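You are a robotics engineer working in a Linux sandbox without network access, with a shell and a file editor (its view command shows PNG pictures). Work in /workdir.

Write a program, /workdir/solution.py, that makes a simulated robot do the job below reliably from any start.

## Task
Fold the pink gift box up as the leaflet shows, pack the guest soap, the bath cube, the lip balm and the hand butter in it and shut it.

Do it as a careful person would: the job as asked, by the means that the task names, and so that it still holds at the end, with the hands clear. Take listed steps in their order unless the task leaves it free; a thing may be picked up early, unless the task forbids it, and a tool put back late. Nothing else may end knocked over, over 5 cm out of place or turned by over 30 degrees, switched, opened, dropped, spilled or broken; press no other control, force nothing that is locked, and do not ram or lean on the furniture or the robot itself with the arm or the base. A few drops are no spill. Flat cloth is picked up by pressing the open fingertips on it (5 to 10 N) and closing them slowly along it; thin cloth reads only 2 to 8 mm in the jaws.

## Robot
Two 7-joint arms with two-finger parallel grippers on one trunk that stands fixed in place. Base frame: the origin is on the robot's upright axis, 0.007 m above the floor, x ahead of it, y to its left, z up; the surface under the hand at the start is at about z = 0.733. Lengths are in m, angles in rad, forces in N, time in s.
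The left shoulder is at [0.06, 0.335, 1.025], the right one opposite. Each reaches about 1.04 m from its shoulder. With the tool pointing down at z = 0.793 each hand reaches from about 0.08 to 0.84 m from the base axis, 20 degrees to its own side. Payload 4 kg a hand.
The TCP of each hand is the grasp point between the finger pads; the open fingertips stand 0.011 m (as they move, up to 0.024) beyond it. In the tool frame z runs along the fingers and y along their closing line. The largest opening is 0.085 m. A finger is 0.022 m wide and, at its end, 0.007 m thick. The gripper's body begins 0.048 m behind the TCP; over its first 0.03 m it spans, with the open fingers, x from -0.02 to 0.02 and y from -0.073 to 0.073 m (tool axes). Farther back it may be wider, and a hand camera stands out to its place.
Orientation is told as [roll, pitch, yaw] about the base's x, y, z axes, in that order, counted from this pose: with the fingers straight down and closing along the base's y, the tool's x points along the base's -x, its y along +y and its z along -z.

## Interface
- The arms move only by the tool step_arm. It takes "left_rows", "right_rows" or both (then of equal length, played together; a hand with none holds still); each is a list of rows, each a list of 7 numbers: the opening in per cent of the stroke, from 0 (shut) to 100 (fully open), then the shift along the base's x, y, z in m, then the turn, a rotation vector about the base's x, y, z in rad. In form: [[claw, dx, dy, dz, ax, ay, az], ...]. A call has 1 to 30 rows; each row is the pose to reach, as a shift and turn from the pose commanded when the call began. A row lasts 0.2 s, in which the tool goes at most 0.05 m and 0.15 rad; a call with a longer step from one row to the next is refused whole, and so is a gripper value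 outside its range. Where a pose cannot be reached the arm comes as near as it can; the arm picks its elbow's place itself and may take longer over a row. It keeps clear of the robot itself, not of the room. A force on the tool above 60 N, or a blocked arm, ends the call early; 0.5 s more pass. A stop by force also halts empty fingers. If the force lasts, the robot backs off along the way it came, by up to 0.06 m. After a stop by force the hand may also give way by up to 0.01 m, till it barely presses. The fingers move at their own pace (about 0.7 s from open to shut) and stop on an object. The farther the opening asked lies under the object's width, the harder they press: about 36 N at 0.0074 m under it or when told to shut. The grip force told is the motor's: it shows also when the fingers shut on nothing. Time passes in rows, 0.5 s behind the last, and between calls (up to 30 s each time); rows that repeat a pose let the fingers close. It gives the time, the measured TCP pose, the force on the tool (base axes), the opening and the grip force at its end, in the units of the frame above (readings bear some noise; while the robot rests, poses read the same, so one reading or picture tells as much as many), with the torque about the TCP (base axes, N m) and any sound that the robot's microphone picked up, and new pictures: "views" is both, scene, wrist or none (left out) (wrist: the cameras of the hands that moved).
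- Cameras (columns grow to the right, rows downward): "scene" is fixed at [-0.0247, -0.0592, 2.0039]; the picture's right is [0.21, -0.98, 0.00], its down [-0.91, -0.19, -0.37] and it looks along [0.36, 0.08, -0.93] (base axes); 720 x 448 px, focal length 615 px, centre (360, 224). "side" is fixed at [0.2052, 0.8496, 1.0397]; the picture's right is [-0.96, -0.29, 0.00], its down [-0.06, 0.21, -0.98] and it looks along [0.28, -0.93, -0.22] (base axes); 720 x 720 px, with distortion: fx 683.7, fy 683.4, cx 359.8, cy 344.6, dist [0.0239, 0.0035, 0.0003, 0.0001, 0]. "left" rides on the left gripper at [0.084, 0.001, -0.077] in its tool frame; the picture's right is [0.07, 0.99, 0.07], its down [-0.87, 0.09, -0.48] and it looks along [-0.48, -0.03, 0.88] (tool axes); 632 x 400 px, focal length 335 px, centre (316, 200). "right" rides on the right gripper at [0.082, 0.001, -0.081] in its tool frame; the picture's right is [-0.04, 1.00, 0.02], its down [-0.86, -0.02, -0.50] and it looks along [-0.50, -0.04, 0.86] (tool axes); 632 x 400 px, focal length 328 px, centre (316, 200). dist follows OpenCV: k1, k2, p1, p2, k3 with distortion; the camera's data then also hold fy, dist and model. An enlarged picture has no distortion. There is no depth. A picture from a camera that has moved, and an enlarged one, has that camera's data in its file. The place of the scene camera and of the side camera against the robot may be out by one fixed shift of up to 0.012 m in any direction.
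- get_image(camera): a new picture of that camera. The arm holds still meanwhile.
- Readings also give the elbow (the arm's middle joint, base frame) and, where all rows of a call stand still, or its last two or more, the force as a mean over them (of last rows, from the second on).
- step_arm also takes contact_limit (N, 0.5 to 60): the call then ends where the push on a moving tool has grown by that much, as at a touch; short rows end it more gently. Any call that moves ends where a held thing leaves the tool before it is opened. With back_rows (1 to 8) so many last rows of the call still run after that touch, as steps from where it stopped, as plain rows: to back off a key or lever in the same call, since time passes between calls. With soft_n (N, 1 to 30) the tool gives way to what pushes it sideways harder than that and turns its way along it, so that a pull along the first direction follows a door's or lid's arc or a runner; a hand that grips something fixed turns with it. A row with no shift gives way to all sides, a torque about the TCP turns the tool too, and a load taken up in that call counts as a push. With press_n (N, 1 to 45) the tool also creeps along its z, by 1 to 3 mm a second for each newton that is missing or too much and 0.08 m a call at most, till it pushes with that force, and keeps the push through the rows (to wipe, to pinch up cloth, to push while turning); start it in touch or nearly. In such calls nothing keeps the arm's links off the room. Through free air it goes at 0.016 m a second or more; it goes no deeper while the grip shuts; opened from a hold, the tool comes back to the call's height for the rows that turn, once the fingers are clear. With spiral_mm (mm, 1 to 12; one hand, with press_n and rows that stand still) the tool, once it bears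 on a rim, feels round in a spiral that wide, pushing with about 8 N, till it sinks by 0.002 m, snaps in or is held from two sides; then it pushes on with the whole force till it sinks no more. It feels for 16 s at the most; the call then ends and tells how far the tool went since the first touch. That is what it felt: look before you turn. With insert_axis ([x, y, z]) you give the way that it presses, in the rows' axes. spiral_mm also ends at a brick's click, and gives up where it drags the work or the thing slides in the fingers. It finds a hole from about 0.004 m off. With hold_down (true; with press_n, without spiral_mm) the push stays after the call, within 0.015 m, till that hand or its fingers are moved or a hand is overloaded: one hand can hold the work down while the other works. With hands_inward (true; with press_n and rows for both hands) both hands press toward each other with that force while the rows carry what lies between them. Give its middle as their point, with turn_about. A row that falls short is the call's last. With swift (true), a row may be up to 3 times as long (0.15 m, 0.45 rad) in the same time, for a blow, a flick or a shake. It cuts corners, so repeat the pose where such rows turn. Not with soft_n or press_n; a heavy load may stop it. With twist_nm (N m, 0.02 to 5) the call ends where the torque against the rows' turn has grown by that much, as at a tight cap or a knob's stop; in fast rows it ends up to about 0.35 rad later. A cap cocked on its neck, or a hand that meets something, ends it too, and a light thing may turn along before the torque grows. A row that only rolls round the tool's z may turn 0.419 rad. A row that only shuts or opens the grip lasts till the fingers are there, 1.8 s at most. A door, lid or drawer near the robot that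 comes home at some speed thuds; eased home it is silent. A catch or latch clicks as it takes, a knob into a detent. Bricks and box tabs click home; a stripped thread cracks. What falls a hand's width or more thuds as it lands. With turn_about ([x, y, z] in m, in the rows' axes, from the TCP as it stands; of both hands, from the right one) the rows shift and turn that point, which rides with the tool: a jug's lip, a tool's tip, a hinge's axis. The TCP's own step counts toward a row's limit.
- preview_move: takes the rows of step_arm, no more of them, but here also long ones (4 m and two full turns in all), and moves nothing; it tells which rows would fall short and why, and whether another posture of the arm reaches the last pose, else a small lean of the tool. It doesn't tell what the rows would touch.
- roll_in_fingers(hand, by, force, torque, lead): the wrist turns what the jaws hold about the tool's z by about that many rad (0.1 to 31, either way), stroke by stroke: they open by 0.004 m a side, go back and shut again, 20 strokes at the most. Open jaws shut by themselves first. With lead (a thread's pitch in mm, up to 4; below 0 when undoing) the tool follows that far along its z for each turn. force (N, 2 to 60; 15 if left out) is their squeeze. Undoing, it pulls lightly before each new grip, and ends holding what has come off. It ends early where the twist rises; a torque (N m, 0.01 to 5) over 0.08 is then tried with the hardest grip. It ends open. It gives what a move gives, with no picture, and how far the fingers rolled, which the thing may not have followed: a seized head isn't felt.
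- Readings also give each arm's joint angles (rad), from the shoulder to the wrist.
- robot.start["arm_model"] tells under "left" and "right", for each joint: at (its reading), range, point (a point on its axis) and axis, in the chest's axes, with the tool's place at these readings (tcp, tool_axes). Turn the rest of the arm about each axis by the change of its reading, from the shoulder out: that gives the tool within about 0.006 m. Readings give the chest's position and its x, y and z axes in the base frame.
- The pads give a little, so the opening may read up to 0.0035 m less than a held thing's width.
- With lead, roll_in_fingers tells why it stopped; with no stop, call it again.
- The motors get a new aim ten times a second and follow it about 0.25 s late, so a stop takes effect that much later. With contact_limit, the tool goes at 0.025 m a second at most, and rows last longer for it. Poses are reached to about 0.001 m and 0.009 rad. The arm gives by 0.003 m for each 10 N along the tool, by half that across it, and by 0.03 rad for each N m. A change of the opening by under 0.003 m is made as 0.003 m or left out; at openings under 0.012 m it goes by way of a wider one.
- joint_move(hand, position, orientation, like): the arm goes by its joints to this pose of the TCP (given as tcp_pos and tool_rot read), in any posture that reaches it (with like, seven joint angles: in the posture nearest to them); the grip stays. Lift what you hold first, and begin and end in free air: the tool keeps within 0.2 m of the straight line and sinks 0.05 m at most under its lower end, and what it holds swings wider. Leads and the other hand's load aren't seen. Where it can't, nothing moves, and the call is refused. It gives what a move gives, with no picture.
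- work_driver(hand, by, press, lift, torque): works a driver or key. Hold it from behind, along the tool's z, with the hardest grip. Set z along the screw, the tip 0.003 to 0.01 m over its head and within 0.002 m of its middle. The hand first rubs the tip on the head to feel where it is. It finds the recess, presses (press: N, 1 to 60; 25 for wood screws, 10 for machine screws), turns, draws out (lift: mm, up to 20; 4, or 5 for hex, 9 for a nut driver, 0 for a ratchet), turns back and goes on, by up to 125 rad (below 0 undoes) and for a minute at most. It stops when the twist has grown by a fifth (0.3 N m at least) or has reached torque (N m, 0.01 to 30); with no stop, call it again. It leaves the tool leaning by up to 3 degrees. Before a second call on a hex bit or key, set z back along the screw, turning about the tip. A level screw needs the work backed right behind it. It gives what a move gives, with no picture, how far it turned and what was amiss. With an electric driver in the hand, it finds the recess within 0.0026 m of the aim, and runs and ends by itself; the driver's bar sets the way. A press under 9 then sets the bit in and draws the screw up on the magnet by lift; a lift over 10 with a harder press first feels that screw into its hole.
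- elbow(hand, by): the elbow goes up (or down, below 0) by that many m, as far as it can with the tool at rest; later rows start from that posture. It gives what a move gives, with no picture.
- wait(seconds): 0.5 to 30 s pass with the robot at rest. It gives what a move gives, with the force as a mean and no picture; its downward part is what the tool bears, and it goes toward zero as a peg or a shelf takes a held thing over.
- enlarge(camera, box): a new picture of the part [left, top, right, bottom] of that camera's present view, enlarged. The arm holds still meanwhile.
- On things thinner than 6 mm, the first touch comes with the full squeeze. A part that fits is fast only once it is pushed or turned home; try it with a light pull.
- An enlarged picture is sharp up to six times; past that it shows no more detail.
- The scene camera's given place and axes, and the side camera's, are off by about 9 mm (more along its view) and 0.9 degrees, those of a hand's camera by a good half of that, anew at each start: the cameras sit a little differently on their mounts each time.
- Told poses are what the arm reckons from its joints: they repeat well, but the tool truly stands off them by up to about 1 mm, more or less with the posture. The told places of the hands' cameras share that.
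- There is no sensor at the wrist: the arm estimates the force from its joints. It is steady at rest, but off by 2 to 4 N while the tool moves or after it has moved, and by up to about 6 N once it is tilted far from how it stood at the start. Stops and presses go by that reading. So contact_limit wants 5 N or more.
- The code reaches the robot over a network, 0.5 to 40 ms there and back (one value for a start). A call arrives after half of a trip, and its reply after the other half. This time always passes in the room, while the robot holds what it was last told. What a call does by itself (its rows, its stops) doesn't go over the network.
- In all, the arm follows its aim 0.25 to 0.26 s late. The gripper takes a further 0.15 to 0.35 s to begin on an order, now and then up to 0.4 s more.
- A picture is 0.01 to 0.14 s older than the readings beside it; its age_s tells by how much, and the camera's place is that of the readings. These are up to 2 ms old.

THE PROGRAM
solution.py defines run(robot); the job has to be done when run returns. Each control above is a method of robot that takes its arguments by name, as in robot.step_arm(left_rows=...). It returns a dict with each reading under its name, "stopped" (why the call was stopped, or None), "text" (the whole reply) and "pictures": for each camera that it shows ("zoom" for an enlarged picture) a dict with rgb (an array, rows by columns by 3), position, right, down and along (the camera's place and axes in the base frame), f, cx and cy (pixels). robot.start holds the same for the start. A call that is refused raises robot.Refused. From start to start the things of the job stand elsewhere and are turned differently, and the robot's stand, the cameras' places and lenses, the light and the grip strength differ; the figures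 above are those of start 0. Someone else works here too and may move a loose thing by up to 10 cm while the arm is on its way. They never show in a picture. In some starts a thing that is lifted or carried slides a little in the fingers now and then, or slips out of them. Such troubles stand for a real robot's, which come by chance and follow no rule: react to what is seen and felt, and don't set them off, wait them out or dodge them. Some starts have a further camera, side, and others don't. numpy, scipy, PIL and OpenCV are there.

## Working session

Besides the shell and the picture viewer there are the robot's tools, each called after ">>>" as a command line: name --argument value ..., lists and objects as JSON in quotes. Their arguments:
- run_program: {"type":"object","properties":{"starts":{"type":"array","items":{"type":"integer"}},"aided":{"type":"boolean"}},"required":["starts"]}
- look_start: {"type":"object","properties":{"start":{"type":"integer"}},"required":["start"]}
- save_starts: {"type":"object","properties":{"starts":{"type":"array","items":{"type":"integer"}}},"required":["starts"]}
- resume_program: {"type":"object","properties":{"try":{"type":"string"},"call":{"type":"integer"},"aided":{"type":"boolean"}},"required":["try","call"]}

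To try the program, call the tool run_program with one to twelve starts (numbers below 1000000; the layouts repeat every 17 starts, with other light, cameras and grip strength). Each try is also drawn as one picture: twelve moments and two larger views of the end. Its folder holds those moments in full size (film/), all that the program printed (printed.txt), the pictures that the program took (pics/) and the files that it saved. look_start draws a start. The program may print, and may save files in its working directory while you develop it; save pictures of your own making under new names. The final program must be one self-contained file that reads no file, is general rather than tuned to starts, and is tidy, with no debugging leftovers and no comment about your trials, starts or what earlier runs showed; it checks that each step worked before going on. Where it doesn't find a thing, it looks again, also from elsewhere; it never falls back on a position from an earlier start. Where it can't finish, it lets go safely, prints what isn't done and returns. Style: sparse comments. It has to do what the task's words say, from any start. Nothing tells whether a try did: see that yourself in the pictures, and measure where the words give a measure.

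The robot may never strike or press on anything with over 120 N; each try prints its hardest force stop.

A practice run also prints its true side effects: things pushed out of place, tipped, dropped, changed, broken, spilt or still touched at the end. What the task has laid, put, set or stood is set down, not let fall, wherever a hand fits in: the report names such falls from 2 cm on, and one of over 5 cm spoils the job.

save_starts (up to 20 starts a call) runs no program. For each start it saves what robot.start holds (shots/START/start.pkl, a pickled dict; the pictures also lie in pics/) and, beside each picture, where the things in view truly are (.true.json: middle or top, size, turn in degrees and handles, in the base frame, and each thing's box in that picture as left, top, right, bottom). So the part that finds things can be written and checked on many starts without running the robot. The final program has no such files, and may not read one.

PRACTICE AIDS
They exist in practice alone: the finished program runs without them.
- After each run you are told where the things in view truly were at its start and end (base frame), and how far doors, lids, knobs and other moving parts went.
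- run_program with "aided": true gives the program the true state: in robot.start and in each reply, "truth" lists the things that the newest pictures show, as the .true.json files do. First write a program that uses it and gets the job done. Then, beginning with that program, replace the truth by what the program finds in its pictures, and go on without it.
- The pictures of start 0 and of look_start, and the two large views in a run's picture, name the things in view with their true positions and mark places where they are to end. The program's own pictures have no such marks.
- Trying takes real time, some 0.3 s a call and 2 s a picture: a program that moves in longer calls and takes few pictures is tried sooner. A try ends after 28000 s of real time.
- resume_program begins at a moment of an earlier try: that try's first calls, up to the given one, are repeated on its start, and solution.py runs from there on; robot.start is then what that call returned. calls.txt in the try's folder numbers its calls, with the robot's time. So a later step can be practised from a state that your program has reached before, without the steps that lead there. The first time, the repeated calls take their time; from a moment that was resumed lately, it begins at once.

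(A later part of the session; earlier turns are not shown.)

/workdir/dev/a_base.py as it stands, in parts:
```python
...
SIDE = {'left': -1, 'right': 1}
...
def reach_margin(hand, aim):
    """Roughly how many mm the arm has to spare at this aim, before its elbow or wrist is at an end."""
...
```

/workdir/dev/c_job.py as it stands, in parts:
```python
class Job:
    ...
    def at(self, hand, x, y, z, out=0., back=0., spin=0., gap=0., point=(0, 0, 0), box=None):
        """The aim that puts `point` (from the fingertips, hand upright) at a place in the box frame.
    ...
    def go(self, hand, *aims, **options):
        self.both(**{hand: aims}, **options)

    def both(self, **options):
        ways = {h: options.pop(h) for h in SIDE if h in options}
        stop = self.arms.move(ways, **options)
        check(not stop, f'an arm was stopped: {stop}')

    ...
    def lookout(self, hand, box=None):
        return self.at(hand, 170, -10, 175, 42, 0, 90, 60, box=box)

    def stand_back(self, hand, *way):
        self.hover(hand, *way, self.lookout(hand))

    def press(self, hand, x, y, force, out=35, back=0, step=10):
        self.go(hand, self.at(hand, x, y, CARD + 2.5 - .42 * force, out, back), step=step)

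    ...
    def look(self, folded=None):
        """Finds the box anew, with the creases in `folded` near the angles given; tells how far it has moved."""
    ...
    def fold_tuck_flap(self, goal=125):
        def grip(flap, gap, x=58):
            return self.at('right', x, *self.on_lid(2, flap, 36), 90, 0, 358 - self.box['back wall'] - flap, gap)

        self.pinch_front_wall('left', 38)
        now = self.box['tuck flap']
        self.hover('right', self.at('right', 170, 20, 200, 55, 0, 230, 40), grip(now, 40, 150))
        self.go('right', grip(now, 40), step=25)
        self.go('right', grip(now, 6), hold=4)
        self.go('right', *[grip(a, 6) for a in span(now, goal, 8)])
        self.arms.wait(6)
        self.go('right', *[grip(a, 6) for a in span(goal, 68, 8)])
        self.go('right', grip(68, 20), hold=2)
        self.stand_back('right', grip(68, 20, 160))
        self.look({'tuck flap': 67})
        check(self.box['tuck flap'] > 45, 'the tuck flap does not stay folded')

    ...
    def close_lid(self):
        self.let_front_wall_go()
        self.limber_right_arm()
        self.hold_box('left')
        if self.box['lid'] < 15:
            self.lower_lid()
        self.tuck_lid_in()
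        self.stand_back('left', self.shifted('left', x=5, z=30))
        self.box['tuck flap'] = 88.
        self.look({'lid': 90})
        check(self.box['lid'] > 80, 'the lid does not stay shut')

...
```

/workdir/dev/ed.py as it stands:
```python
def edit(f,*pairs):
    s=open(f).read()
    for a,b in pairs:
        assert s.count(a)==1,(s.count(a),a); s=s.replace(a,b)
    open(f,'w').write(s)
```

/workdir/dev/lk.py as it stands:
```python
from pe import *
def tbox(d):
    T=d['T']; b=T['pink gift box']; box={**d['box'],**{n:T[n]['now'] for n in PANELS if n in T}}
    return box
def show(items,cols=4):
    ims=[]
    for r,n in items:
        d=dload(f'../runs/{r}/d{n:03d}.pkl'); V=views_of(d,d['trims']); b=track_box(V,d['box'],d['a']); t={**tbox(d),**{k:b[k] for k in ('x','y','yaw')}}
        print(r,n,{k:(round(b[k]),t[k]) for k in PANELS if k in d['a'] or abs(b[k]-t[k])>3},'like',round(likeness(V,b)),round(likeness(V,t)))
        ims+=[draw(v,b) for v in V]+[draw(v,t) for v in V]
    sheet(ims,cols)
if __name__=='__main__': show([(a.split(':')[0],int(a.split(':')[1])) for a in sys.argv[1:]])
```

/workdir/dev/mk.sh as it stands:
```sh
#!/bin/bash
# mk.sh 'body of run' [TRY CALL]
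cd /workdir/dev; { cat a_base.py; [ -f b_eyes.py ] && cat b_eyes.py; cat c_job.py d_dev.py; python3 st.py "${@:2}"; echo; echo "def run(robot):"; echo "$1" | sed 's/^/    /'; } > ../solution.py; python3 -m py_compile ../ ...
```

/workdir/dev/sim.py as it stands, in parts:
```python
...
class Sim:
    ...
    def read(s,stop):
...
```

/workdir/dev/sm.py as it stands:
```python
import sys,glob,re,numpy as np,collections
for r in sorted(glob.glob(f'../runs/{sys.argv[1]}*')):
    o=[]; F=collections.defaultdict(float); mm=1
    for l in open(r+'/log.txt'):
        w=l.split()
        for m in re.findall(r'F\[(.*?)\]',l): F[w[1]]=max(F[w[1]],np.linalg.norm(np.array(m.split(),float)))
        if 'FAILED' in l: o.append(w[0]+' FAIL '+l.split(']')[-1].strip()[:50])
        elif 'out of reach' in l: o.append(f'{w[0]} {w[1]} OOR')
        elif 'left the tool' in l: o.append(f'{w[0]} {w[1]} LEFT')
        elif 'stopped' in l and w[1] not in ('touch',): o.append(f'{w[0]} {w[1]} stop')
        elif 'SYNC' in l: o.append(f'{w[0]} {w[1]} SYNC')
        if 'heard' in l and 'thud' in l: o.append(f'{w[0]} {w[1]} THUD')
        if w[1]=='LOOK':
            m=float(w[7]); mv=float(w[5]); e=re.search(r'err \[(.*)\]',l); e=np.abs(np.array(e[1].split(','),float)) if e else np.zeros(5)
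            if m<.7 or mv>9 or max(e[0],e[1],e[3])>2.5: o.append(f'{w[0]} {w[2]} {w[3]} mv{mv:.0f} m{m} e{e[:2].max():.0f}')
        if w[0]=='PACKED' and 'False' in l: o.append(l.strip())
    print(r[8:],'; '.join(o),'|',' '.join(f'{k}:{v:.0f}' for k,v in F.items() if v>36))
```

View /tmp/m.png

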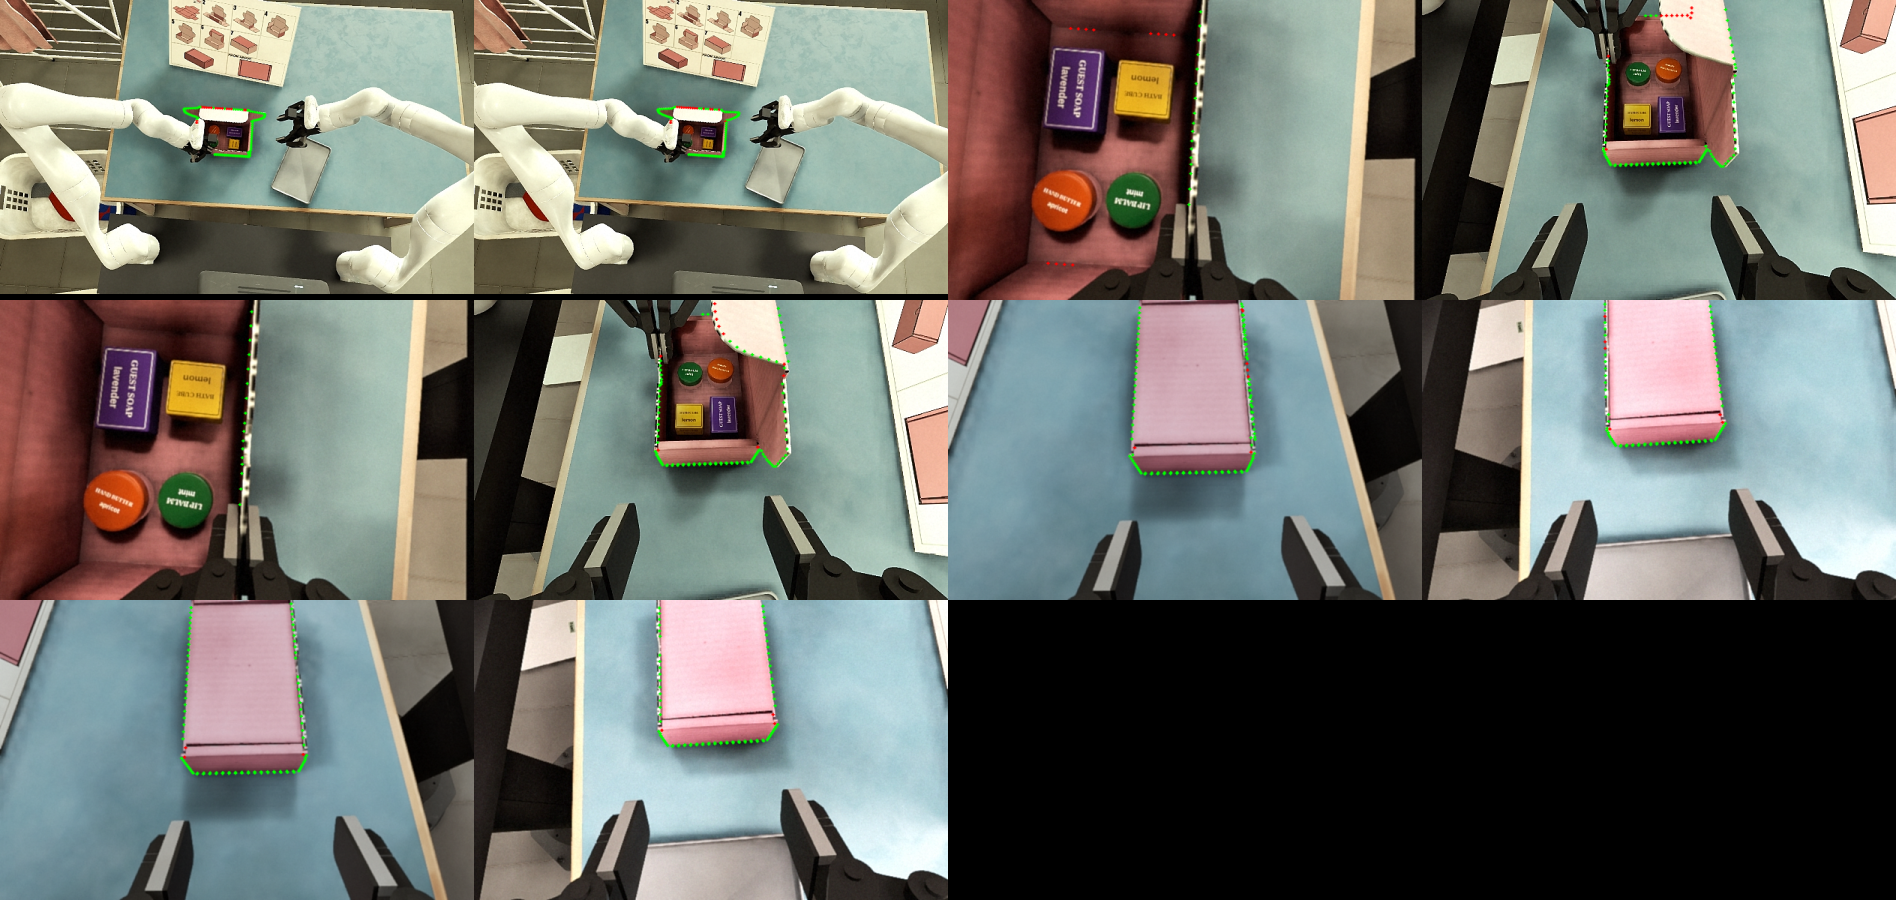

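```bash
cd /workdir/dev && grep -h -B1 -A2 "grasp.*stopped" ../runs/046_start20[23]/log.txt | cut -c1-130; python3 - <<'E'
from ed import edit
edit('c_job.py',("""    def press(self, hand""","""    def side_view(self, hand):
        \"\"\"The aim from which the hand's camera sees the whole box with its lid, slantwise from the side.\"\"\"
        return self.at(hand, 180, -10, 200, 72, 0, 90, 85)

    def press(self, hand"""),
("""        self.stand_back('right', grip(68, 20, 160))
        self.look({'tuck flap': 67})
""","""        self.go('right', grip(68, 20, 160), self.lookout('right'), self.side_view('right'))
        self.look({'tuck flap': 67})
        self.stand_back('right')
"""),
("""        self.box['tuck flap'] = 88.
        self.look({'lid': 90})
""","""        self.both(**{h: self.side_view(h) for h in SIDE})
        self.box['tuck flap'] = 88.
        self.look({'lid': 90})
"""))
exec(open('a_base.py').read()+open('b_eyes.py').read()+open('c_job.py').read())
j=Job.__new__(Job)
for y in (50,110,190):
    j.box=dict(x=445,y=y,z=742,yaw=-90); print([round(reach_margin(h,j.side_view(h))) for h in SIDE], round(reach_margin('right',j.at('right',160,40,180,90,0,200,20))))
E
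./mk.sh 'Dev(robot).run()'
```

```text
GIFT d49 hand butter [360 -238] 36x35 yaw -78 reach 92  [-1 -0] [0.036, 0.036, 0.022]
507.7 grasp Re[-0 -0 4]F[1 -2 5] stopped in row 5 (right hand): the force on the tool changed by as much as was asked; the command
528.4 LOOK d52 packed moved 0 match 0.93
PACKED hand butter True [-37 22 15]
--
GIFT d46 lip balm [316 -265] 36x35 yaw -79 reach 42  [-0 -1] [0.037, 0.037, 0.019]
476.0 grasp Re[0 1 6]F[0 -2 3] stopped in row 5 (right hand): the force on the tool changed by as much as was asked; the commanded
GIFT d49 lip balm [316 -265] 36x36 yaw -110 reach 76  [-0 -1] [0.037, 0.037, 0.019]
509.6 LOOK d52 packed moved 0 match 0.94 err [-0.1, -0.3, 2.0, -0.1, 0.0]
[129, 143] 95
[110, 132] 103
[80, 132] 111
```

>>> run_program --starts '[201,202,204,205,206,207,208]' --aided true

```text
start 201: the program ran to its end; ended at 698 s after 476 calls; force stops 0; side effects: none; picture: runs/047_start201/film.png
truly, at the start (base frame, m): pink gift box middle [0.316, 0.218, 0.748], turned -101.0 degrees; guest soap middle [0.425, -0.152, 0.76], turned -16.0 degrees; pink gift box inside top [0.32, 0.217, 0.75], turned -101.0 degrees; bath cube middle [0.307, -0.173, 0.761], turned -116.0 degrees; lip balm middle [0.334, -0.113, 0.76], turned -110.0 degrees; hand butter middle [0.399, -0.209, 0.761], turned -110.0 degrees; pink gift box left lid wing middle [0.497, 0.285, 0.748], turned to 0.0 degrees (shut 90.0, open 0.0); pink gift box lid middle [0.477, 0.186, 0.748], turned to -0.0 degrees (shut 90.0, open 0.0); pink gift box tuck flap middle [0.554, 0.171, 0.748], turned to -0.0 degrees (shut 90.0, open 0.0); pink gift box left back ear middle [0.418, 0.311, 0.748], turned to 0.0 degrees (shut 90.0, open 0.0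); pink gift box back wall middle [0.398, 0.202, 0.748], turned to -0.0 degrees (shut 90.0, open 0.0); pink gift box right lid wing middle [0.458, 0.087, 0.748], turned to 0.0 degrees (shut 90.0, open 0.0); pink gift box left outer wall middle [0.339, 0.336, 0.748], turned to -0.0 degrees (shut 90.0, open 0.0); pink gift box right back ear middle [0.375, 0.093, 0.748], turned to 0.0 degrees (shut 90.0, open 0.0); pink gift box left wall top middle [0.346, 0.368, 0.748], turned to 0.0 degrees (shut 90.0, open 0.0); pink gift box left inner wall middle [0.352, 0.399, 0.748], turned to 0.0 degrees (shut 90.0, open 0.0)
truly, at the end (base frame, m): pink gift box middle [0.447, 0.111, 0.748], turned -88.0 degrees; guest soap middle [0.47, 0.078, 0.759], turned 91.0 degrees; pink gift box inside top [0.451, 0.112, 0.75], turned -88.0 degrees; bath cube middle [0.428, 0.074, 0.76], turned 1.0 degrees; lip balm middle [0.427, 0.147, 0.759], turned -32.0 degrees; hand butter middle [0.469, 0.15, 0.76], turned -31.0 degrees; pink gift box right wall top middle [0.45, 0.024, 0.806], turned to 87.3 degrees (shut 90.0, open 0.0); pink gift box left wall top middle [0.445, 0.199, 0.806], turned to 92.8 degrees (shut 90.0, open 0.0); pink gift box right outer wall middle [0.45, 0.02, 0.778], turned to 89.5 degrees (shut 90.0, open 0.0); pink gift box left outer wall middle [0.445, 0.202, 0.778], turned to 89.5 degrees (shut 90.0, open 0.0); pink gift box right lid wing middle [0.45, 0.033, 0.783], turned to 94.1 degrees (shut 90.0, open 0.0); pink gift box right inner wall middle [0.45, 0.028, 0.778], turned to 92.0 degrees (shut 90.0, open 0.0); pink gift box left lid wing middle [0.446, 0.189, 0.783], turned to 94.8 degrees (shut 90.0, open 0.0); pink gift box right front ear middle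 [0.419, 0.023, 0.776], turned to 89.5 degrees (shut 90.0, open 0.0); pink gift box left front ear middle [0.414, 0.198, 0.776], turned to 89.5 degrees (shut 90.0, open 0.0); pink gift box left inner wall middle [0.445, 0.195, 0.777], turned to 86.4 degrees (shut 90.0, open 0.0)
truly, parts that move: pink gift box left lid wing turns from 90 (shut) to 0 (open) degrees: 0 at the start, 0 to 160.3 on the way, 94.8 at the end; pink gift box lid turns from 90 (shut) to 0 (open) degrees: -0 at the start, -1.7 to 91.5 on the way, 91.4 at the end; pink gift box tuck flap turns from 90 (shut) to 0 (open) degrees: -0 at the start, -0 to 121.4 on the way, 88.2 at the end; pink gift box left back ear turns from 90 (shut) to 0 (open) degrees: 0 at the start, -42.9 to 155.9 on the way, 90.1 at the end; pink gift box back wall turns from 90 (shut) to 0 (open) degrees: -0 at the start, -0 to 152.3 on the way, 91.1 at the end; pink gift box right lid wing turns from 90 (shut) to 0 (open) degrees: 0 at the start, -15.5 to 162.8 on the way, 94.1 at the end; pink gift box left outer wall turns from 90 (shut) to 0 (open) degrees: -0 at the start, -0.1 to 90.4 on the way, 89.5 at the end; pink gift box right back ear turns from 90 (shut) to 0 (open) degrees: 0 at the start, -42.9 to 156 on the way, 89.5 at the end
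The box is folded, packed and shut.

start 202: the program ran to its end; ended at 752 s after 514 calls; force stops 0; side effects: none; picture: runs/047_start202/film.png
truly, at the start (base frame, m): pink gift box middle [0.441, 0.157, 0.751], turned -76.0 degrees; guest soap middle [0.461, -0.172, 0.764], turned 10.0 degrees; pink gift box inside top [0.445, 0.158, 0.752], turned -76.0 degrees; bath cube middle [0.446, -0.248, 0.764], turned -78.0 degrees; lip balm middle [0.373, -0.176, 0.763], turned -84.0 degrees; hand butter middle [0.359, -0.238, 0.764], turned 82.0 degrees; pink gift box right back ear middle [0.547, 0.069, 0.751], turned to 0.0 degrees (shut 90.0, open 0.0); pink gift box back wall middle [0.521, 0.177, 0.751], turned to -0.0 degrees (shut 90.0, open 0.0); pink gift box right lid wing middle [0.625, 0.099, 0.751], turned to 0.0 degrees (shut 90.0, open 0.0); pink gift box right outer wall middle [0.47, 0.041, 0.751], turned to -0.0 degrees (shut 90.0, open 0.0); pink gift box lid middle [0.6, 0.197, 0.751], turned to -0.0 degrees (shut 90.0, open 0.0); pink gift box right wall top middle [0.477, 0.009, 0.751], turned to 0.0 degrees (shut 90.0, open 0.0); pink gift box right inner wall middle [0.485, -0.021, 0.751], turned to 0.0 degrees (shut 90.0, open 0.0); gift tray middle [0.418, -0.204, 0.756], turned -84.0 degrees; pink gift box right front ear middle [0.388, 0.03, 0.751], turned to -0.0 degrees (shut 90.0, open 0.0); pink gift box front wall middle [0.36, 0.137, 0.751], turned to 0.0 degrees (shut 90.0, open 0.0)
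truly, at the end (base frame, m): pink gift box middle [0.454, 0.11, 0.751], turned -88.0 degrees; guest soap middle [0.476, 0.078, 0.762], turned 91.0 degrees; pink gift box inside top [0.458, 0.11, 0.752], turned -88.0 degrees; bath cube middle [0.431, 0.073, 0.763], turned 1.0 degrees; lip balm middle [0.432, 0.148, 0.762], turned -4.0 degrees; hand butter middle [0.475, 0.151, 0.763], turned 162.0 degrees; pink gift box right wall top middle [0.456, 0.022, 0.809], turned to 89.1 degrees (shut 90.0, open 0.0); pink gift box left wall top middle [0.452, 0.197, 0.809], turned to 92.6 degrees (shut 90.0, open 0.0); pink gift box right outer wall middle [0.456, 0.019, 0.78], turned to 89.5 degrees (shut 90.0, open 0.0); pink gift box left outer wall middle [0.452, 0.201, 0.78], turned to 89.5 degrees (shut 90.0, open 0.0); pink gift box right lid wing middle [0.457, 0.032, 0.786], turned to 93.8 degrees (shut 90.0, open 0.0); pink gift box right front ear middle [0.426, 0.021, 0.779], turned to 89.5 degrees (shut 90.0, open 0.0); pink gift box right inner wall middle [0.456, 0.026, 0.781], turned to 90.2 degrees (shut 90.0, open 0.0); pink gift box left front ear middle [0.421, 0.196, 0.779], turned to 89.5 degrees (shut 90.0, open 0.0); pink gift box left lid wing middle [0.453, 0.186, 0.786], turned to 99.1 degrees (shut 90.0, open 0.0); pink gift box left inner wall middle [0.452, 0.193, 0.78], turned to 86.6 degrees (shut 90.0, open 0.0)
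truly, parts that move: pink gift box right back ear turns from 90 (shut) to 0 (open) degrees: 0 at the start, -29.1 to 155.3 on the way, 89.5 at the end; pink gift box back wall turns from 90 (shut) to 0 (open) degrees: -0 at the start, -0 to 149.6 on the way, 91.1 at the end; pink gift box right lid wing turns from 90 (shut) to 0 (open) degrees: 0 at the start, -14.5 to 162.1 on the way, 93.8 at the end; pink gift box right outer wall turns from 90 (shut) to 0 (open) degrees: -0 at the start, -0 to 90.4 on the way, 89.5 at the end; pink gift box lid turns from 90 (shut) to 0 (open) degrees: -0 at the start, -1.7 to 91.4 on the way, 91.3 at the end; pink gift box right wall top turns from 90 (shut) to 0 (open) degrees: 0 at the start, 0 to 98.5 on the way, 89.1 at the end; pink gift box right inner wall turns from 90 (shut) to 0 (open) degrees: 0 at the start, 0 to 105.8 on the way, 90.2 at the end; pink gift box right front ear turns from 90 (shut) to 0 (open) degrees: -0 at the start, -26.8 to 159.1 on the way, 89.5 at the end
589.9 FAILED ['shut', 'attempt', 'fold_tuck_flap'] the tuck flap does not stay folded
The box is folded, packed and shut.

start 204: the program ran to its end; ended at 694 s after 464 calls; force stops 0; side effects: none; picture: runs/047_start204/film.png
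truly, at the start (base frame, m): pink gift box middle [0.401, 0.168, 0.735], turned -143.0 degrees; guest soap middle [0.443, -0.129, 0.747], turned 4.0 degrees; pink gift box inside top [0.404, 0.165, 0.736], turned -143.0 degrees; bath cube middle [0.348, -0.189, 0.749], turned -96.0 degrees; lip balm middle [0.353, -0.122, 0.747], turned -90.0 degrees; hand butter middle [0.437, -0.191, 0.748], turned -90.0 degrees; gift tray middle [0.395, -0.156, 0.739], turned -90.0 degrees; pink gift box back wall middle [0.452, 0.102, 0.735], turned to -0.0 degrees (shut 90.0, open 0.0); pink gift box front wall middle [0.351, 0.233, 0.735], turned to 0.0 degrees (shut 90.0, open 0.0); pink gift box left outer wall middle [0.497, 0.241, 0.735], turned to -0.0 degrees (shut 90.0, open 0.0); pink gift box left back ear middle [0.539, 0.171, 0.735], turned to 0.0 degrees (shut 90.0, open 0.0); pink gift box left front ear middle [0.44, 0.3, 0.735], turned to -0.0 degrees (shut 90.0, open 0.0); pink gift box left wall top middle [0.522, 0.261, 0.735], turned to 0.0 degrees (shut 90.0, open 0.0); pink gift box right outer wall middle [0.306, 0.095, 0.735], turned to -0.0 degrees (shut 90.0, open 0.0); pink gift box right lid wing middle [0.422, -0.024, 0.735], turned to 0.0 degrees (shut 90.0, open 0.0); pink gift box right back ear middle [0.363, 0.035, 0.735], turned to 0.0 degrees (shut 90.0, open 0.0)
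truly, at the end (base frame, m): pink gift box middle [0.447, 0.111, 0.735], turned -89.0 degrees; guest soap middle [0.468, 0.077, 0.746], turned 90.0 degrees; pink gift box inside top [0.451, 0.111, 0.736], turned -89.0 degrees; bath cube middle [0.423, 0.075, 0.748], turned 0.0 degrees; lip balm middle [0.427, 0.149, 0.746], turned -7.0 degrees; hand butter middle [0.468, 0.148, 0.747], turned -8.0 degrees; pink gift box left wall top middle [0.445, 0.199, 0.793], turned to 93.0 degrees (shut 90.0, open 0.0); pink gift box right wall top middle [0.448, 0.023, 0.793], turned to 87.2 degrees (shut 90.0, open 0.0); pink gift box left outer wall middle [0.445, 0.202, 0.764], turned to 89.5 degrees (shut 90.0, open 0.0); pink gift box right outer wall middle [0.448, 0.02, 0.764], turned to 89.5 degrees (shut 90.0, open 0.0); pink gift box right lid wing middle [0.449, 0.033, 0.769], turned to 93.8 degrees (shut 90.0, open 0.0); pink gift box left lid wing middle [0.446, 0.189, 0.77], turned to 95.4 degrees (shut 90.0, open 0.0); pink gift box right inner wall middle [0.448, 0.027, 0.765], turned to 92.1 degrees (shut 90.0, open 0.0); pink gift box left front ear middle [0.414, 0.198, 0.763], turned to 89.5 degrees (shut 90.0, open 0.0); pink gift box left inner wall middle [0.445, 0.195, 0.764], turned to 86.3 degrees (shut 90.0, open 0.0); pink gift box right front ear middle [0.418, 0.023, 0.763], turned to 89.5 degrees (shut 90.0, open 0.0)
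truly, parts that move: pink gift box back wall turns from 90 (shut) to 0 (open) degrees: -0 at the start, -0 to 149.8 on the way, 91.1 at the end; pink gift box front wall turns from 90 (shut) to 0 (open) degrees: 0 at the start, 0 to 145.9 on the way, 89.4 at the end; pink gift box left outer wall turns from 90 (shut) to 0 (open) degrees: -0 at the start, -0.1 to 90.4 on the way, 89.5 at the end; pink gift box left back ear turns from 90 (shut) to 0 (open) degrees: 0 at the start, -30.4 to 157.5 on the way, 90.1 at the end; pink gift box left front ear turns from 90 (shut) to 0 (open) degrees: -0 at the start, -26.7 to 159.2 on the way, 89.5 at the end; pink gift box left wall top turns from 90 (shut) to 0 (open) degrees: 0 at the start, 0 to 98.8 on the way, 93 at the end; pink gift box right outer wall turns from 90 (shut) to 0 (open) degrees: -0 at the start, -0 to 90.4 on the way, 89.5 at the end; pink gift box right lid wing turns from 90 (shut) to 0 (open) degrees: 0 at the start, -11.9 to 163 on the way, 93.8 at the end
The box is folded, packed and shut.

start 205: the program ran to its end; ended at 713 s after 485 calls; force stops 0; side effects: none; picture: runs/047_start205/film.png
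truly, at the start (base frame, m): pink gift box middle [0.464, 0.179, 0.736], turned -106.0 degrees; guest soap middle [0.473, -0.147, 0.749], turned -16.0 degrees; pink gift box inside top [0.467, 0.178, 0.738], turned -106.0 degrees; bath cube middle [0.357, -0.168, 0.75], turned -116.0 degrees; lip balm middle [0.384, -0.109, 0.748], turned -110.0 degrees; hand butter middle [0.447, -0.203, 0.75], turned -110.0 degrees; pink gift box front wall middle [0.384, 0.201, 0.736], turned to 0.0 degrees (shut 90.0, open 0.0); pink gift box right outer wall middle [0.431, 0.063, 0.736], turned to -0.0 degrees (shut 90.0, open 0.0); pink gift box right front ear middle [0.355, 0.094, 0.736], turned to -0.0 degrees (shut 90.0, open 0.0); gift tray middle [0.416, -0.155, 0.741], turned -110.0 degrees; pink gift box back wall middle [0.544, 0.156, 0.736], turned to -0.0 degrees (shut 90.0, open 0.0); pink gift box right wall top middle [0.422, 0.032, 0.736], turned to 0.0 degrees (shut 90.0, open 0.0); pink gift box right back ear middle [0.512, 0.049, 0.736], turned to 0.0 degrees (shut 90.0, open 0.0); pink gift box left outer wall middle [0.496, 0.294, 0.736], turned to -0.0 degrees (shut 90.0, open 0.0); pink gift box left front ear middle [0.416, 0.308, 0.736], turned to -0.0 degrees (shut 90.0, open 0.0); pink gift box right inner wall middle [0.413, 0.002, 0.736], turned to 0.0 degrees (shut 90.0, open 0.0)
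truly, at the end (base frame, m): pink gift box middle [0.446, 0.109, 0.736], turned -89.0 degrees; guest soap middle [0.47, 0.074, 0.748], turned 91.0 degrees; pink gift box inside top [0.45, 0.109, 0.738], turned -89.0 degrees; bath cube middle [0.425, 0.07, 0.75], turned 0.0 degrees; lip balm middle [0.424, 0.144, 0.747], turned -28.0 degrees; hand butter middle [0.467, 0.147, 0.749], turned -24.0 degrees; pink gift box right wall top middle [0.448, 0.021, 0.794], turned to 93.5 degrees (shut 90.0, open 0.0); pink gift box left wall top middle [0.445, 0.197, 0.794], turned to 92.8 degrees (shut 90.0, open 0.0); pink gift box right outer wall middle [0.448, 0.018, 0.766], turned to 89.5 degrees (shut 90.0, open 0.0); pink gift box left outer wall middle [0.445, 0.2, 0.766], turned to 89.5 degrees (shut 90.0, open 0.0); pink gift box right lid wing middle [0.449, 0.032, 0.771], turned to 96.7 degrees (shut 90.0, open 0.0); pink gift box right front ear middle [0.417, 0.021, 0.764], turned to 89.5 degrees (shut 90.0, open 0.0); pink gift box right inner wall middle [0.448, 0.025, 0.765], turned to 85.8 degrees (shut 90.0, open 0.0); pink gift box left lid wing middle [0.446, 0.186, 0.771], turned to 95.2 degrees (shut 90.0, open 0.0); pink gift box left front ear middle [0.414, 0.196, 0.764], turned to 89.6 degrees (shut 90.0, open 0.0); pink gift box left inner wall middle [0.445, 0.193, 0.765], turned to 86.5 degrees (shut 90.0, open 0.0)
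truly, parts that move: pink gift box front wall turns from 90 (shut) to 0 (open) degrees: 0 at the start, 0 to 146.8 on the way, 89.3 at the end; pink gift box right outer wall turns from 90 (shut) to 0 (open) degrees: -0 at the start, -0 to 90.5 on the way, 89.5 at the end; pink gift box right front ear turns from 90 (shut) to 0 (open) degrees: -0 at the start, -27.9 to 157.9 on the way, 89.5 at the end; pink gift box back wall turns from 90 (shut) to 0 (open) degrees: -0 at the start, -0 to 152.6 on the way, 91.1 at the end; pink gift box right wall top turns from 90 (shut) to 0 (open) degrees: 0 at the start, 0 to 98.1 on the way, 93.5 at the end; pink gift box right back ear turns from 90 (shut) to 0 (open) degrees: 0 at the start, -45.2 to 156.8 on the way, 89.5 at the end; pink gift box left outer wall turns from 90 (shut) to 0 (open) degrees: -0 at the start, -0 to 90.5 on the way, 89.5 at the end; pink gift box left front ear turns from 90 (shut) to 0 (open) degrees: -0 at the start, -27.9 to 159.2 on the way, 89.6 at the end
283.2 FAILED ['attempt', 'crease_side', 'lift_side'] the finger did not get under the left side
The box is folded, packed and shut.

start 206: the program ran to its end; ended at 687 s after 455 calls; force stops 0; side effects: none; picture: runs/047_start206/film.png
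truly, at the start (base frame, m): pink gift box middle [0.387, 0.213, 0.742], turned -94.0 degrees; guest soap middle [0.431, -0.135, 0.756], turned 8.0 degrees; pink gift box inside top [0.391, 0.213, 0.744], turned -94.0 degrees; bath cube middle [0.343, -0.202, 0.756], turned 123.0 degrees; lip balm middle [0.336, -0.135, 0.754], turned -86.0 degrees; hand butter middle [0.441, -0.213, 0.755], turned -3.0 degrees; gift tray middle [0.383, -0.168, 0.747], turned -86.0 degrees; pink gift box right back ear middle [0.461, 0.097, 0.742], turned to 0.0 degrees (shut 90.0, open 0.0); pink gift box back wall middle [0.47, 0.207, 0.742], turned to -0.0 degrees (shut 90.0, open 0.0); pink gift box right outer wall middle [0.379, 0.094, 0.742], turned to -0.0 degrees (shut 90.0, open 0.0); pink gift box right wall top middle [0.376, 0.061, 0.742], turned to 0.0 degrees (shut 90.0, open 0.0); pink gift box right lid wing middle [0.545, 0.101, 0.742], turned to 0.0 degrees (shut 90.0, open 0.0); pink gift box lid middle [0.551, 0.202, 0.742], turned to -0.0 degrees (shut 90.0, open 0.0); pink gift box right inner wall middle [0.374, 0.03, 0.742], turned to 0.0 degrees (shut 90.0, open 0.0); pink gift box right front ear middle [0.298, 0.108, 0.742], turned to -0.0 degrees (shut 90.0, open 0.0); pink gift box front wall middle [0.305, 0.219, 0.742], turned to 0.0 degrees (shut 90.0, open 0.0)
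truly, at the end (base frame, m): pink gift box middle [0.453, 0.11, 0.742], turned -90.0 degrees; guest soap middle [0.475, 0.076, 0.755], turned 88.0 degrees; pink gift box inside top [0.457, 0.11, 0.744], turned -90.0 degrees; bath cube middle [0.431, 0.075, 0.755], turned 178.0 degrees; lip balm middle [0.434, 0.149, 0.753], turned -12.0 degrees; hand butter middle [0.476, 0.148, 0.754], turned 71.0 degrees; pink gift box right wall top middle [0.453, 0.022, 0.8], turned to 91.8 degrees (shut 90.0, open 0.0); pink gift box left wall top middle [0.453, 0.198, 0.8], turned to 92.9 degrees (shut 90.0, open 0.0); pink gift box right outer wall middle [0.453, 0.019, 0.772], turned to 89.5 degrees (shut 90.0, open 0.0); pink gift box left outer wall middle [0.453, 0.201, 0.772], turned to 89.5 degrees (shut 90.0, open 0.0); pink gift box right lid wing middle [0.453, 0.033, 0.777], turned to 96.5 degrees (shut 90.0, open 0.0); pink gift box left front ear middle [0.422, 0.198, 0.77], turned to 89.5 degrees (shut 90.0, open 0.0); pink gift box left lid wing middle [0.454, 0.187, 0.777], turned to 96.1 degrees (shut 90.0, open 0.0); pink gift box right front ear middle [0.422, 0.022, 0.77], turned to 89.5 degrees (shut 90.0, open 0.0); pink gift box right inner wall middle [0.453, 0.026, 0.772], turned to 87.4 degrees (shut 90.0, open 0.0); pink gift box left inner wall middle [0.453, 0.194, 0.772], turned to 86.3 degrees (shut 90.0, open 0.0)
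truly, parts that move: pink gift box right back ear turns from 90 (shut) to 0 (open) degrees: 0 at the start, -29.3 to 156.7 on the way, 89.5 at the end; pink gift box back wall turns from 90 (shut) to 0 (open) degrees: -0 at the start, -0 to 149.7 on the way, 91.1 at the end; pink gift box right outer wall turns from 90 (shut) to 0 (open) degrees: -0 at the start, -0 to 90.4 on the way, 89.5 at the end; pink gift box right wall top turns from 90 (shut) to 0 (open) degrees: 0 at the start, 0 to 98.2 on the way, 91.8 at the end; pink gift box right lid wing turns from 90 (shut) to 0 (open) degrees: 0 at the start, -15.8 to 165.5 on the way, 96.5 at the end; pink gift box lid turns from 90 (shut) to 0 (open) degrees: -0 at the start, -1.6 to 91.4 on the way, 91.4 at the end; pink gift box right inner wall turns from 90 (shut) to 0 (open) degrees: 0 at the start, 0 to 99.5 on the way, 87.4 at the end; pink gift box right front ear turns from 90 (shut) to 0 (open) degrees: -0 at the start, -26.9 to 159.8 on the way, 89.5 at the end
The box is folded, packed and shut.

start 207: the program ran to its end; ended at 695 s after 471 calls; force stops 0; side effects: none; picture: runs/047_start207/film.png
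truly, at the start (base frame, m): pink gift box middle [0.373, 0.164, 0.744], turned -39.0 degrees; guest soap middle [0.397, -0.187, 0.757], turned -8.0 degrees; pink gift box inside top [0.376, 0.167, 0.746], turned -39.0 degrees; bath cube middle [0.281, -0.23, 0.758], turned -108.0 degrees; lip balm middle [0.302, -0.161, 0.756], turned -102.0 degrees; hand butter middle [0.378, -0.253, 0.758], turned -102.0 degrees; pink gift box right outer wall middle [0.467, 0.088, 0.744], turned to -0.0 degrees (shut 90.0, open 0.0); pink gift box right wall top middle [0.492, 0.068, 0.744], turned to 0.0 degrees (shut 90.0, open 0.0); pink gift box right front ear middle [0.408, 0.031, 0.744], turned to -0.0 degrees (shut 90.0, open 0.0); pink gift box right inner wall middle [0.517, 0.048, 0.744], turned to 0.0 degrees (shut 90.0, open 0.0); gift tray middle [0.34, -0.206, 0.749], turned -102.0 degrees; pink gift box right back ear middle [0.511, 0.158, 0.744], turned to 0.0 degrees (shut 90.0, open 0.0); pink gift box front wall middle [0.321, 0.1, 0.744], turned to 0.0 degrees (shut 90.0, open 0.0); pink gift box back wall middle [0.426, 0.229, 0.744], turned to -0.0 degrees (shut 90.0, open 0.0); pink gift box right lid wing middle [0.555, 0.229, 0.744], turned to 0.0 degrees (shut 90.0, open 0.0); leaflet middle [0.749, 0.03, 0.876], turned -98.0 degrees
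truly, at the end (base frame, m): pink gift box middle [0.448, 0.107, 0.744], turned -90.0 degrees; guest soap middle [0.472, 0.074, 0.756], turned 89.0 degrees; pink gift box inside top [0.452, 0.107, 0.746], turned -90.0 degrees; bath cube middle [0.429, 0.071, 0.757], turned -1.0 degrees; lip balm middle [0.43, 0.145, 0.755], turned -9.0 degrees; hand butter middle [0.471, 0.144, 0.756], turned -13.0 degrees; pink gift box right wall top middle [0.448, 0.019, 0.803], turned to 84.5 degrees (shut 90.0, open 0.0); pink gift box left wall top middle [0.447, 0.195, 0.802], turned to 92.7 degrees (shut 90.0, open 0.0); pink gift box right outer wall middle [0.448, 0.016, 0.774], turned to 89.5 degrees (shut 90.0, open 0.0); pink gift box left outer wall middle [0.447, 0.198, 0.774], turned to 89.5 degrees (shut 90.0, open 0.0); pink gift box right lid wing middle [0.449, 0.029, 0.779], turned to 94.2 degrees (shut 90.0, open 0.0); pink gift box right inner wall middle [0.448, 0.023, 0.775], turned to 94.8 degrees (shut 90.0, open 0.0); pink gift box left lid wing middle [0.448, 0.184, 0.779], turned to 95.5 degrees (shut 90.0, open 0.0); pink gift box right front ear middle [0.418, 0.019, 0.772], turned to 89.5 degrees (shut 90.0, open 0.0); pink gift box left front ear middle [0.416, 0.194, 0.772], turned to 89.5 degrees (shut 90.0, open 0.0); pink gift box left inner wall middle [0.447, 0.191, 0.774], turned to 86.5 degrees (shut 90.0, open 0.0)
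truly, parts that move: pink gift box right outer wall turns from 90 (shut) to 0 (open) degrees: -0 at the start, -0 to 90.5 on the way, 89.5 at the end; pink gift box right wall top turns from 90 (shut) to 0 (open) degrees: 0 at the start, 0 to 97.9 on the way, 84.5 at the end; pink gift box right front ear turns from 90 (shut) to 0 (open) degrees: -0 at the start, -27.9 to 156.7 on the way, 89.5 at the end; pink gift box right inner wall turns from 90 (shut) to 0 (open) degrees: 0 at the start, 0 to 110.5 on the way, 94.8 at the end; pink gift box right back ear turns from 90 (shut) to 0 (open) degrees: 0 at the start, -39.6 to 157.7 on the way, 89.5 at the end; pink gift box front wall turns from 90 (shut) to 0 (open) degrees: 0 at the start, 0 to 146.7 on the way, 89.3 at the end; pink gift box back wall turns from 90 (shut) to 0 (open) degrees: -0 at the start, -0 to 151.6 on the way, 91.1 at the end; pink gift box right lid wing turns from 90 (shut) to 0 (open) degrees: 0 at the start, -14.8 to 162.4 on the way, 94.2 at the end
The box is folded, packed and shut.

start 208: the program ran to its end; ended at 705 s after 474 calls; force stops 0; side effects: none; picture: runs/047_start208/film.png
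truly, at the start (base frame, m): pink gift box middle [0.412, 0.23, 0.741], turned -106.0 degrees; guest soap middle [0.471, -0.077, 0.753], turned 24.0 degrees; pink gift box inside top [0.415, 0.229, 0.742], turned -106.0 degrees; bath cube middle [0.381, -0.171, 0.753], turned -55.0 degrees; lip balm middle [0.384, -0.102, 0.752], turned -70.0 degrees; hand butter middle [0.49, -0.141, 0.754], turned -70.0 degrees; gift tray middle [0.436, -0.121, 0.745], turned -70.0 degrees; pink gift box left outer wall middle [0.444, 0.346, 0.741], turned to -0.0 degrees (shut 90.0, open 0.0); pink gift box left back ear middle [0.52, 0.315, 0.741], turned to 0.0 degrees (shut 90.0, open 0.0); pink gift box back wall middle [0.492, 0.208, 0.741], turned to -0.0 degrees (shut 90.0, open 0.0); pink gift box left wall top middle [0.453, 0.377, 0.741], turned to 0.0 degrees (shut 90.0, open 0.0); pink gift box left inner wall middle [0.461, 0.408, 0.741], turned to 0.0 degrees (shut 90.0, open 0.0); pink gift box left front ear middle [0.363, 0.359, 0.741], turned to -0.0 degrees (shut 90.0, open 0.0); pink gift box front wall middle [0.332, 0.253, 0.741], turned to 0.0 degrees (shut 90.0, open 0.0); pink gift box left lid wing middle [0.598, 0.283, 0.741], turned to 0.0 degrees (shut 90.0, open 0.0); pink gift box lid middle [0.57, 0.186, 0.741], turned to -0.0 degrees (shut 90.0, open 0.0)
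truly, at the end (base frame, m): pink gift box middle [0.447, 0.11, 0.741], turned -88.0 degrees; guest soap middle [0.471, 0.078, 0.752], turned 90.0 degrees; pink gift box inside top [0.451, 0.11, 0.742], turned -88.0 degrees; bath cube middle [0.427, 0.071, 0.753], turned 1.0 degrees; lip balm middle [0.427, 0.145, 0.752], turned 17.0 degrees; hand butter middle [0.47, 0.146, 0.753], turned 18.0 degrees; pink gift box right wall top middle [0.45, 0.023, 0.799], turned to 88.9 degrees (shut 90.0, open 0.0); pink gift box left wall top middle [0.445, 0.198, 0.799], turned to 88.6 degrees (shut 90.0, open 0.0); pink gift box right outer wall middle [0.45, 0.019, 0.77], turned to 89.5 degrees (shut 90.0, open 0.0); pink gift box left outer wall middle [0.445, 0.201, 0.77], turned to 89.5 degrees (shut 90.0, open 0.0); pink gift box right lid wing middle [0.45, 0.032, 0.775], turned to 93.5 degrees (shut 90.0, open 0.0); pink gift box right inner wall middle [0.45, 0.026, 0.77], turned to 90.4 degrees (shut 90.0, open 0.0); pink gift box right front ear middle [0.419, 0.022, 0.769], turned to 89.5 degrees (shut 90.0, open 0.0); pink gift box left lid wing middle [0.446, 0.188, 0.775], turned to 95.3 degrees (shut 90.0, open 0.0); gift tray middle [0.442, -0.117, 0.745], turned -70.0 degrees; pink gift box left inner wall middle [0.445, 0.194, 0.77], turned to 90.7 degrees (shut 90.0, open 0.0)
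truly, parts that move: pink gift box left outer wall turns from 90 (shut) to 0 (open) degrees: -0 at the start, -0.1 to 90.4 on the way, 89.5 at the end; pink gift box left back ear turns from 90 (shut) to 0 (open) degrees: 0 at the start, -52.1 to 156 on the way, 90.1 at the end; pink gift box back wall turns from 90 (shut) to 0 (open) degrees: -0 at the start, -0 to 154.4 on the way, 91.1 at the end; pink gift box left wall top turns from 90 (shut) to 0 (open) degrees: 0 at the start, 0 to 98.9 on the way, 88.6 at the end; pink gift box left inner wall turns from 90 (shut) to 0 (open) degrees: 0 at the start, 0 to 109.8 on the way, 90.7 at the end; pink gift box left front ear turns from 90 (shut) to 0 (open) degrees: -0 at the start, -27.9 to 159.4 on the way, 89.5 at the end; pink gift box front wall turns from 90 (shut) to 0 (open) degrees: 0 at the start, 0 to 146.7 on the way, 89.3 at the end; pink gift box left lid wing turns from 90 (shut) to 0 (open) degrees: 0 at the start, 0 to 161.9 on the way, 95.3 at the end
The box is folded, packed and shut.
```

```bash
cd /workdir/dev && python3 sm.py 047; grep -h "LOOK.*tuck_flap\|LOOK.*close_lid" ../runs/047*/log.txt | awk '{print $3,$8,$9}' | tr '\n' ';'; echo; awk '$1>272 && $1<300' ../runs/047_start205/log.txt | cut -c1-150; sed -i "s/d=dload(f'..\/runs\/{r}\/d{n:03d}.pkl'); V=/d=dload(f'..\/runs\/{r}\/d{n:03d}.pkl'); d=d if 'left' in d['P'] else dload(f'..\/runs\/{r}\/d{n-1:03d}.pkl'); V=/" lk.py; python3 lk.py 047_start202:$(grep -m1 "LOOK.*tuck_flap" ../runs/047_start202/log.txt | sed 's/.*LOOK d\([0-9]*\).*/\1/') 047_start205:$(grep -m1 "LOOK.*lift_side" ../runs/047_start205/log.txt | sed 's/.*LOOK d\([0-9]*\).*/\1/') 047_start201:$(grep -m1 "LOOK.*close_lid" ../runs/047_start201/log.txt | sed 's/.*LOOK d\([0-9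]*\).*/\1/')
```

```text
047_start201 78.8 d11 ck_crease mv3 m0.75 e4; 698.0 d68 close_lid mv4 m0.83 e3 | left_side:40
047_start202 167.2 d17 back_wall mv11 m0.82 e0; 512.5 grasp stop; 589.9 FAIL the tuck flap does not stay folded; 748.9 close_lid SYNC | 
047_start204 83.0 d11 ck_crease mv4 m0.91 e3; 159.3 d14 back_wall mv10 m0.94 e0; 427.1 put stop | 
047_start205 81.5 d11 ck_crease mv4 m0.9 e3; 283.2 FAIL the finger did not get under the left side; 598.0 d57 tuck_flap mv2 m0.74 e3; 712.8 d66 close_lid mv2 m0.83 e3 | 
047_start206 78.8 d11 ck_crease mv5 m0.88 e3; 284.1 d23 lift_side mv3 m0.88 e3; 569.7 d54 tuck_flap mv4 m0.91 e3; 683.5 close_lid SYNC | 
047_start207 80.6 d11 ck_crease mv5 m0.85 e4; 316.8 d28 lift_side mv5 m0.76 e4; 485.8 put stop; 582.8 d56 tuck_flap mv2 m0.83 e3; 695.0 d65 close_lid mv4 m0.79 e3 | 
047_start208 88.0 d14 ck_crease mv5 m0.91 e3; 300.4 d27 lift_side mv3 m0.77 e5; 458.2 grasp stop | 
d58 0.70 tf~66;d68 0.83 l~93;d62 0.90 tf~25;d66 0.75 tf~72;d75 0.87 l~83;d54 0.85 tf~73;d63 0.83 l~82;d57 0.74 tf~72;d66 0.83 l~82;d54 0.91 tf~63;d63 0.84 l~82;d56 0.83 tf~68;d65 0.79 l~96;d57 0.88 tf~71;d69 0.82 l~83;
274.5 LOOK d22 back_wall moved 0 match 0.93 bw~89
280.7 lift_side Re[-2 1 13]F[5 -3 20]
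283.2 LOOK d23 lift_side moved 4 match 0.77 low~-7 lwt~6 liw~6
283.2 FAILED ['attempt', 'crease_side', 'lift_side'] the finger did not get under the left side
291.2 let_go fw=87
296.3 LOOK d24 attempt moved 1 match 0.95 low~-0 lwt~6 liw~6
047_start202 62 {'tuck flap': (25, 72.0), 'left inner wall': (90, 86.6)} like 356 362
047_start205 23 {'left outer wall': (-7, 0.1), 'left wall top': (6, 0.1), 'left inner wall': (6, -0.0)} like 732 731
047_start201 68 {'lid': (93, 91.4), 'left inner wall': (90, 86.4), 'right wall top': (90, 87.3)} like 223 203
```

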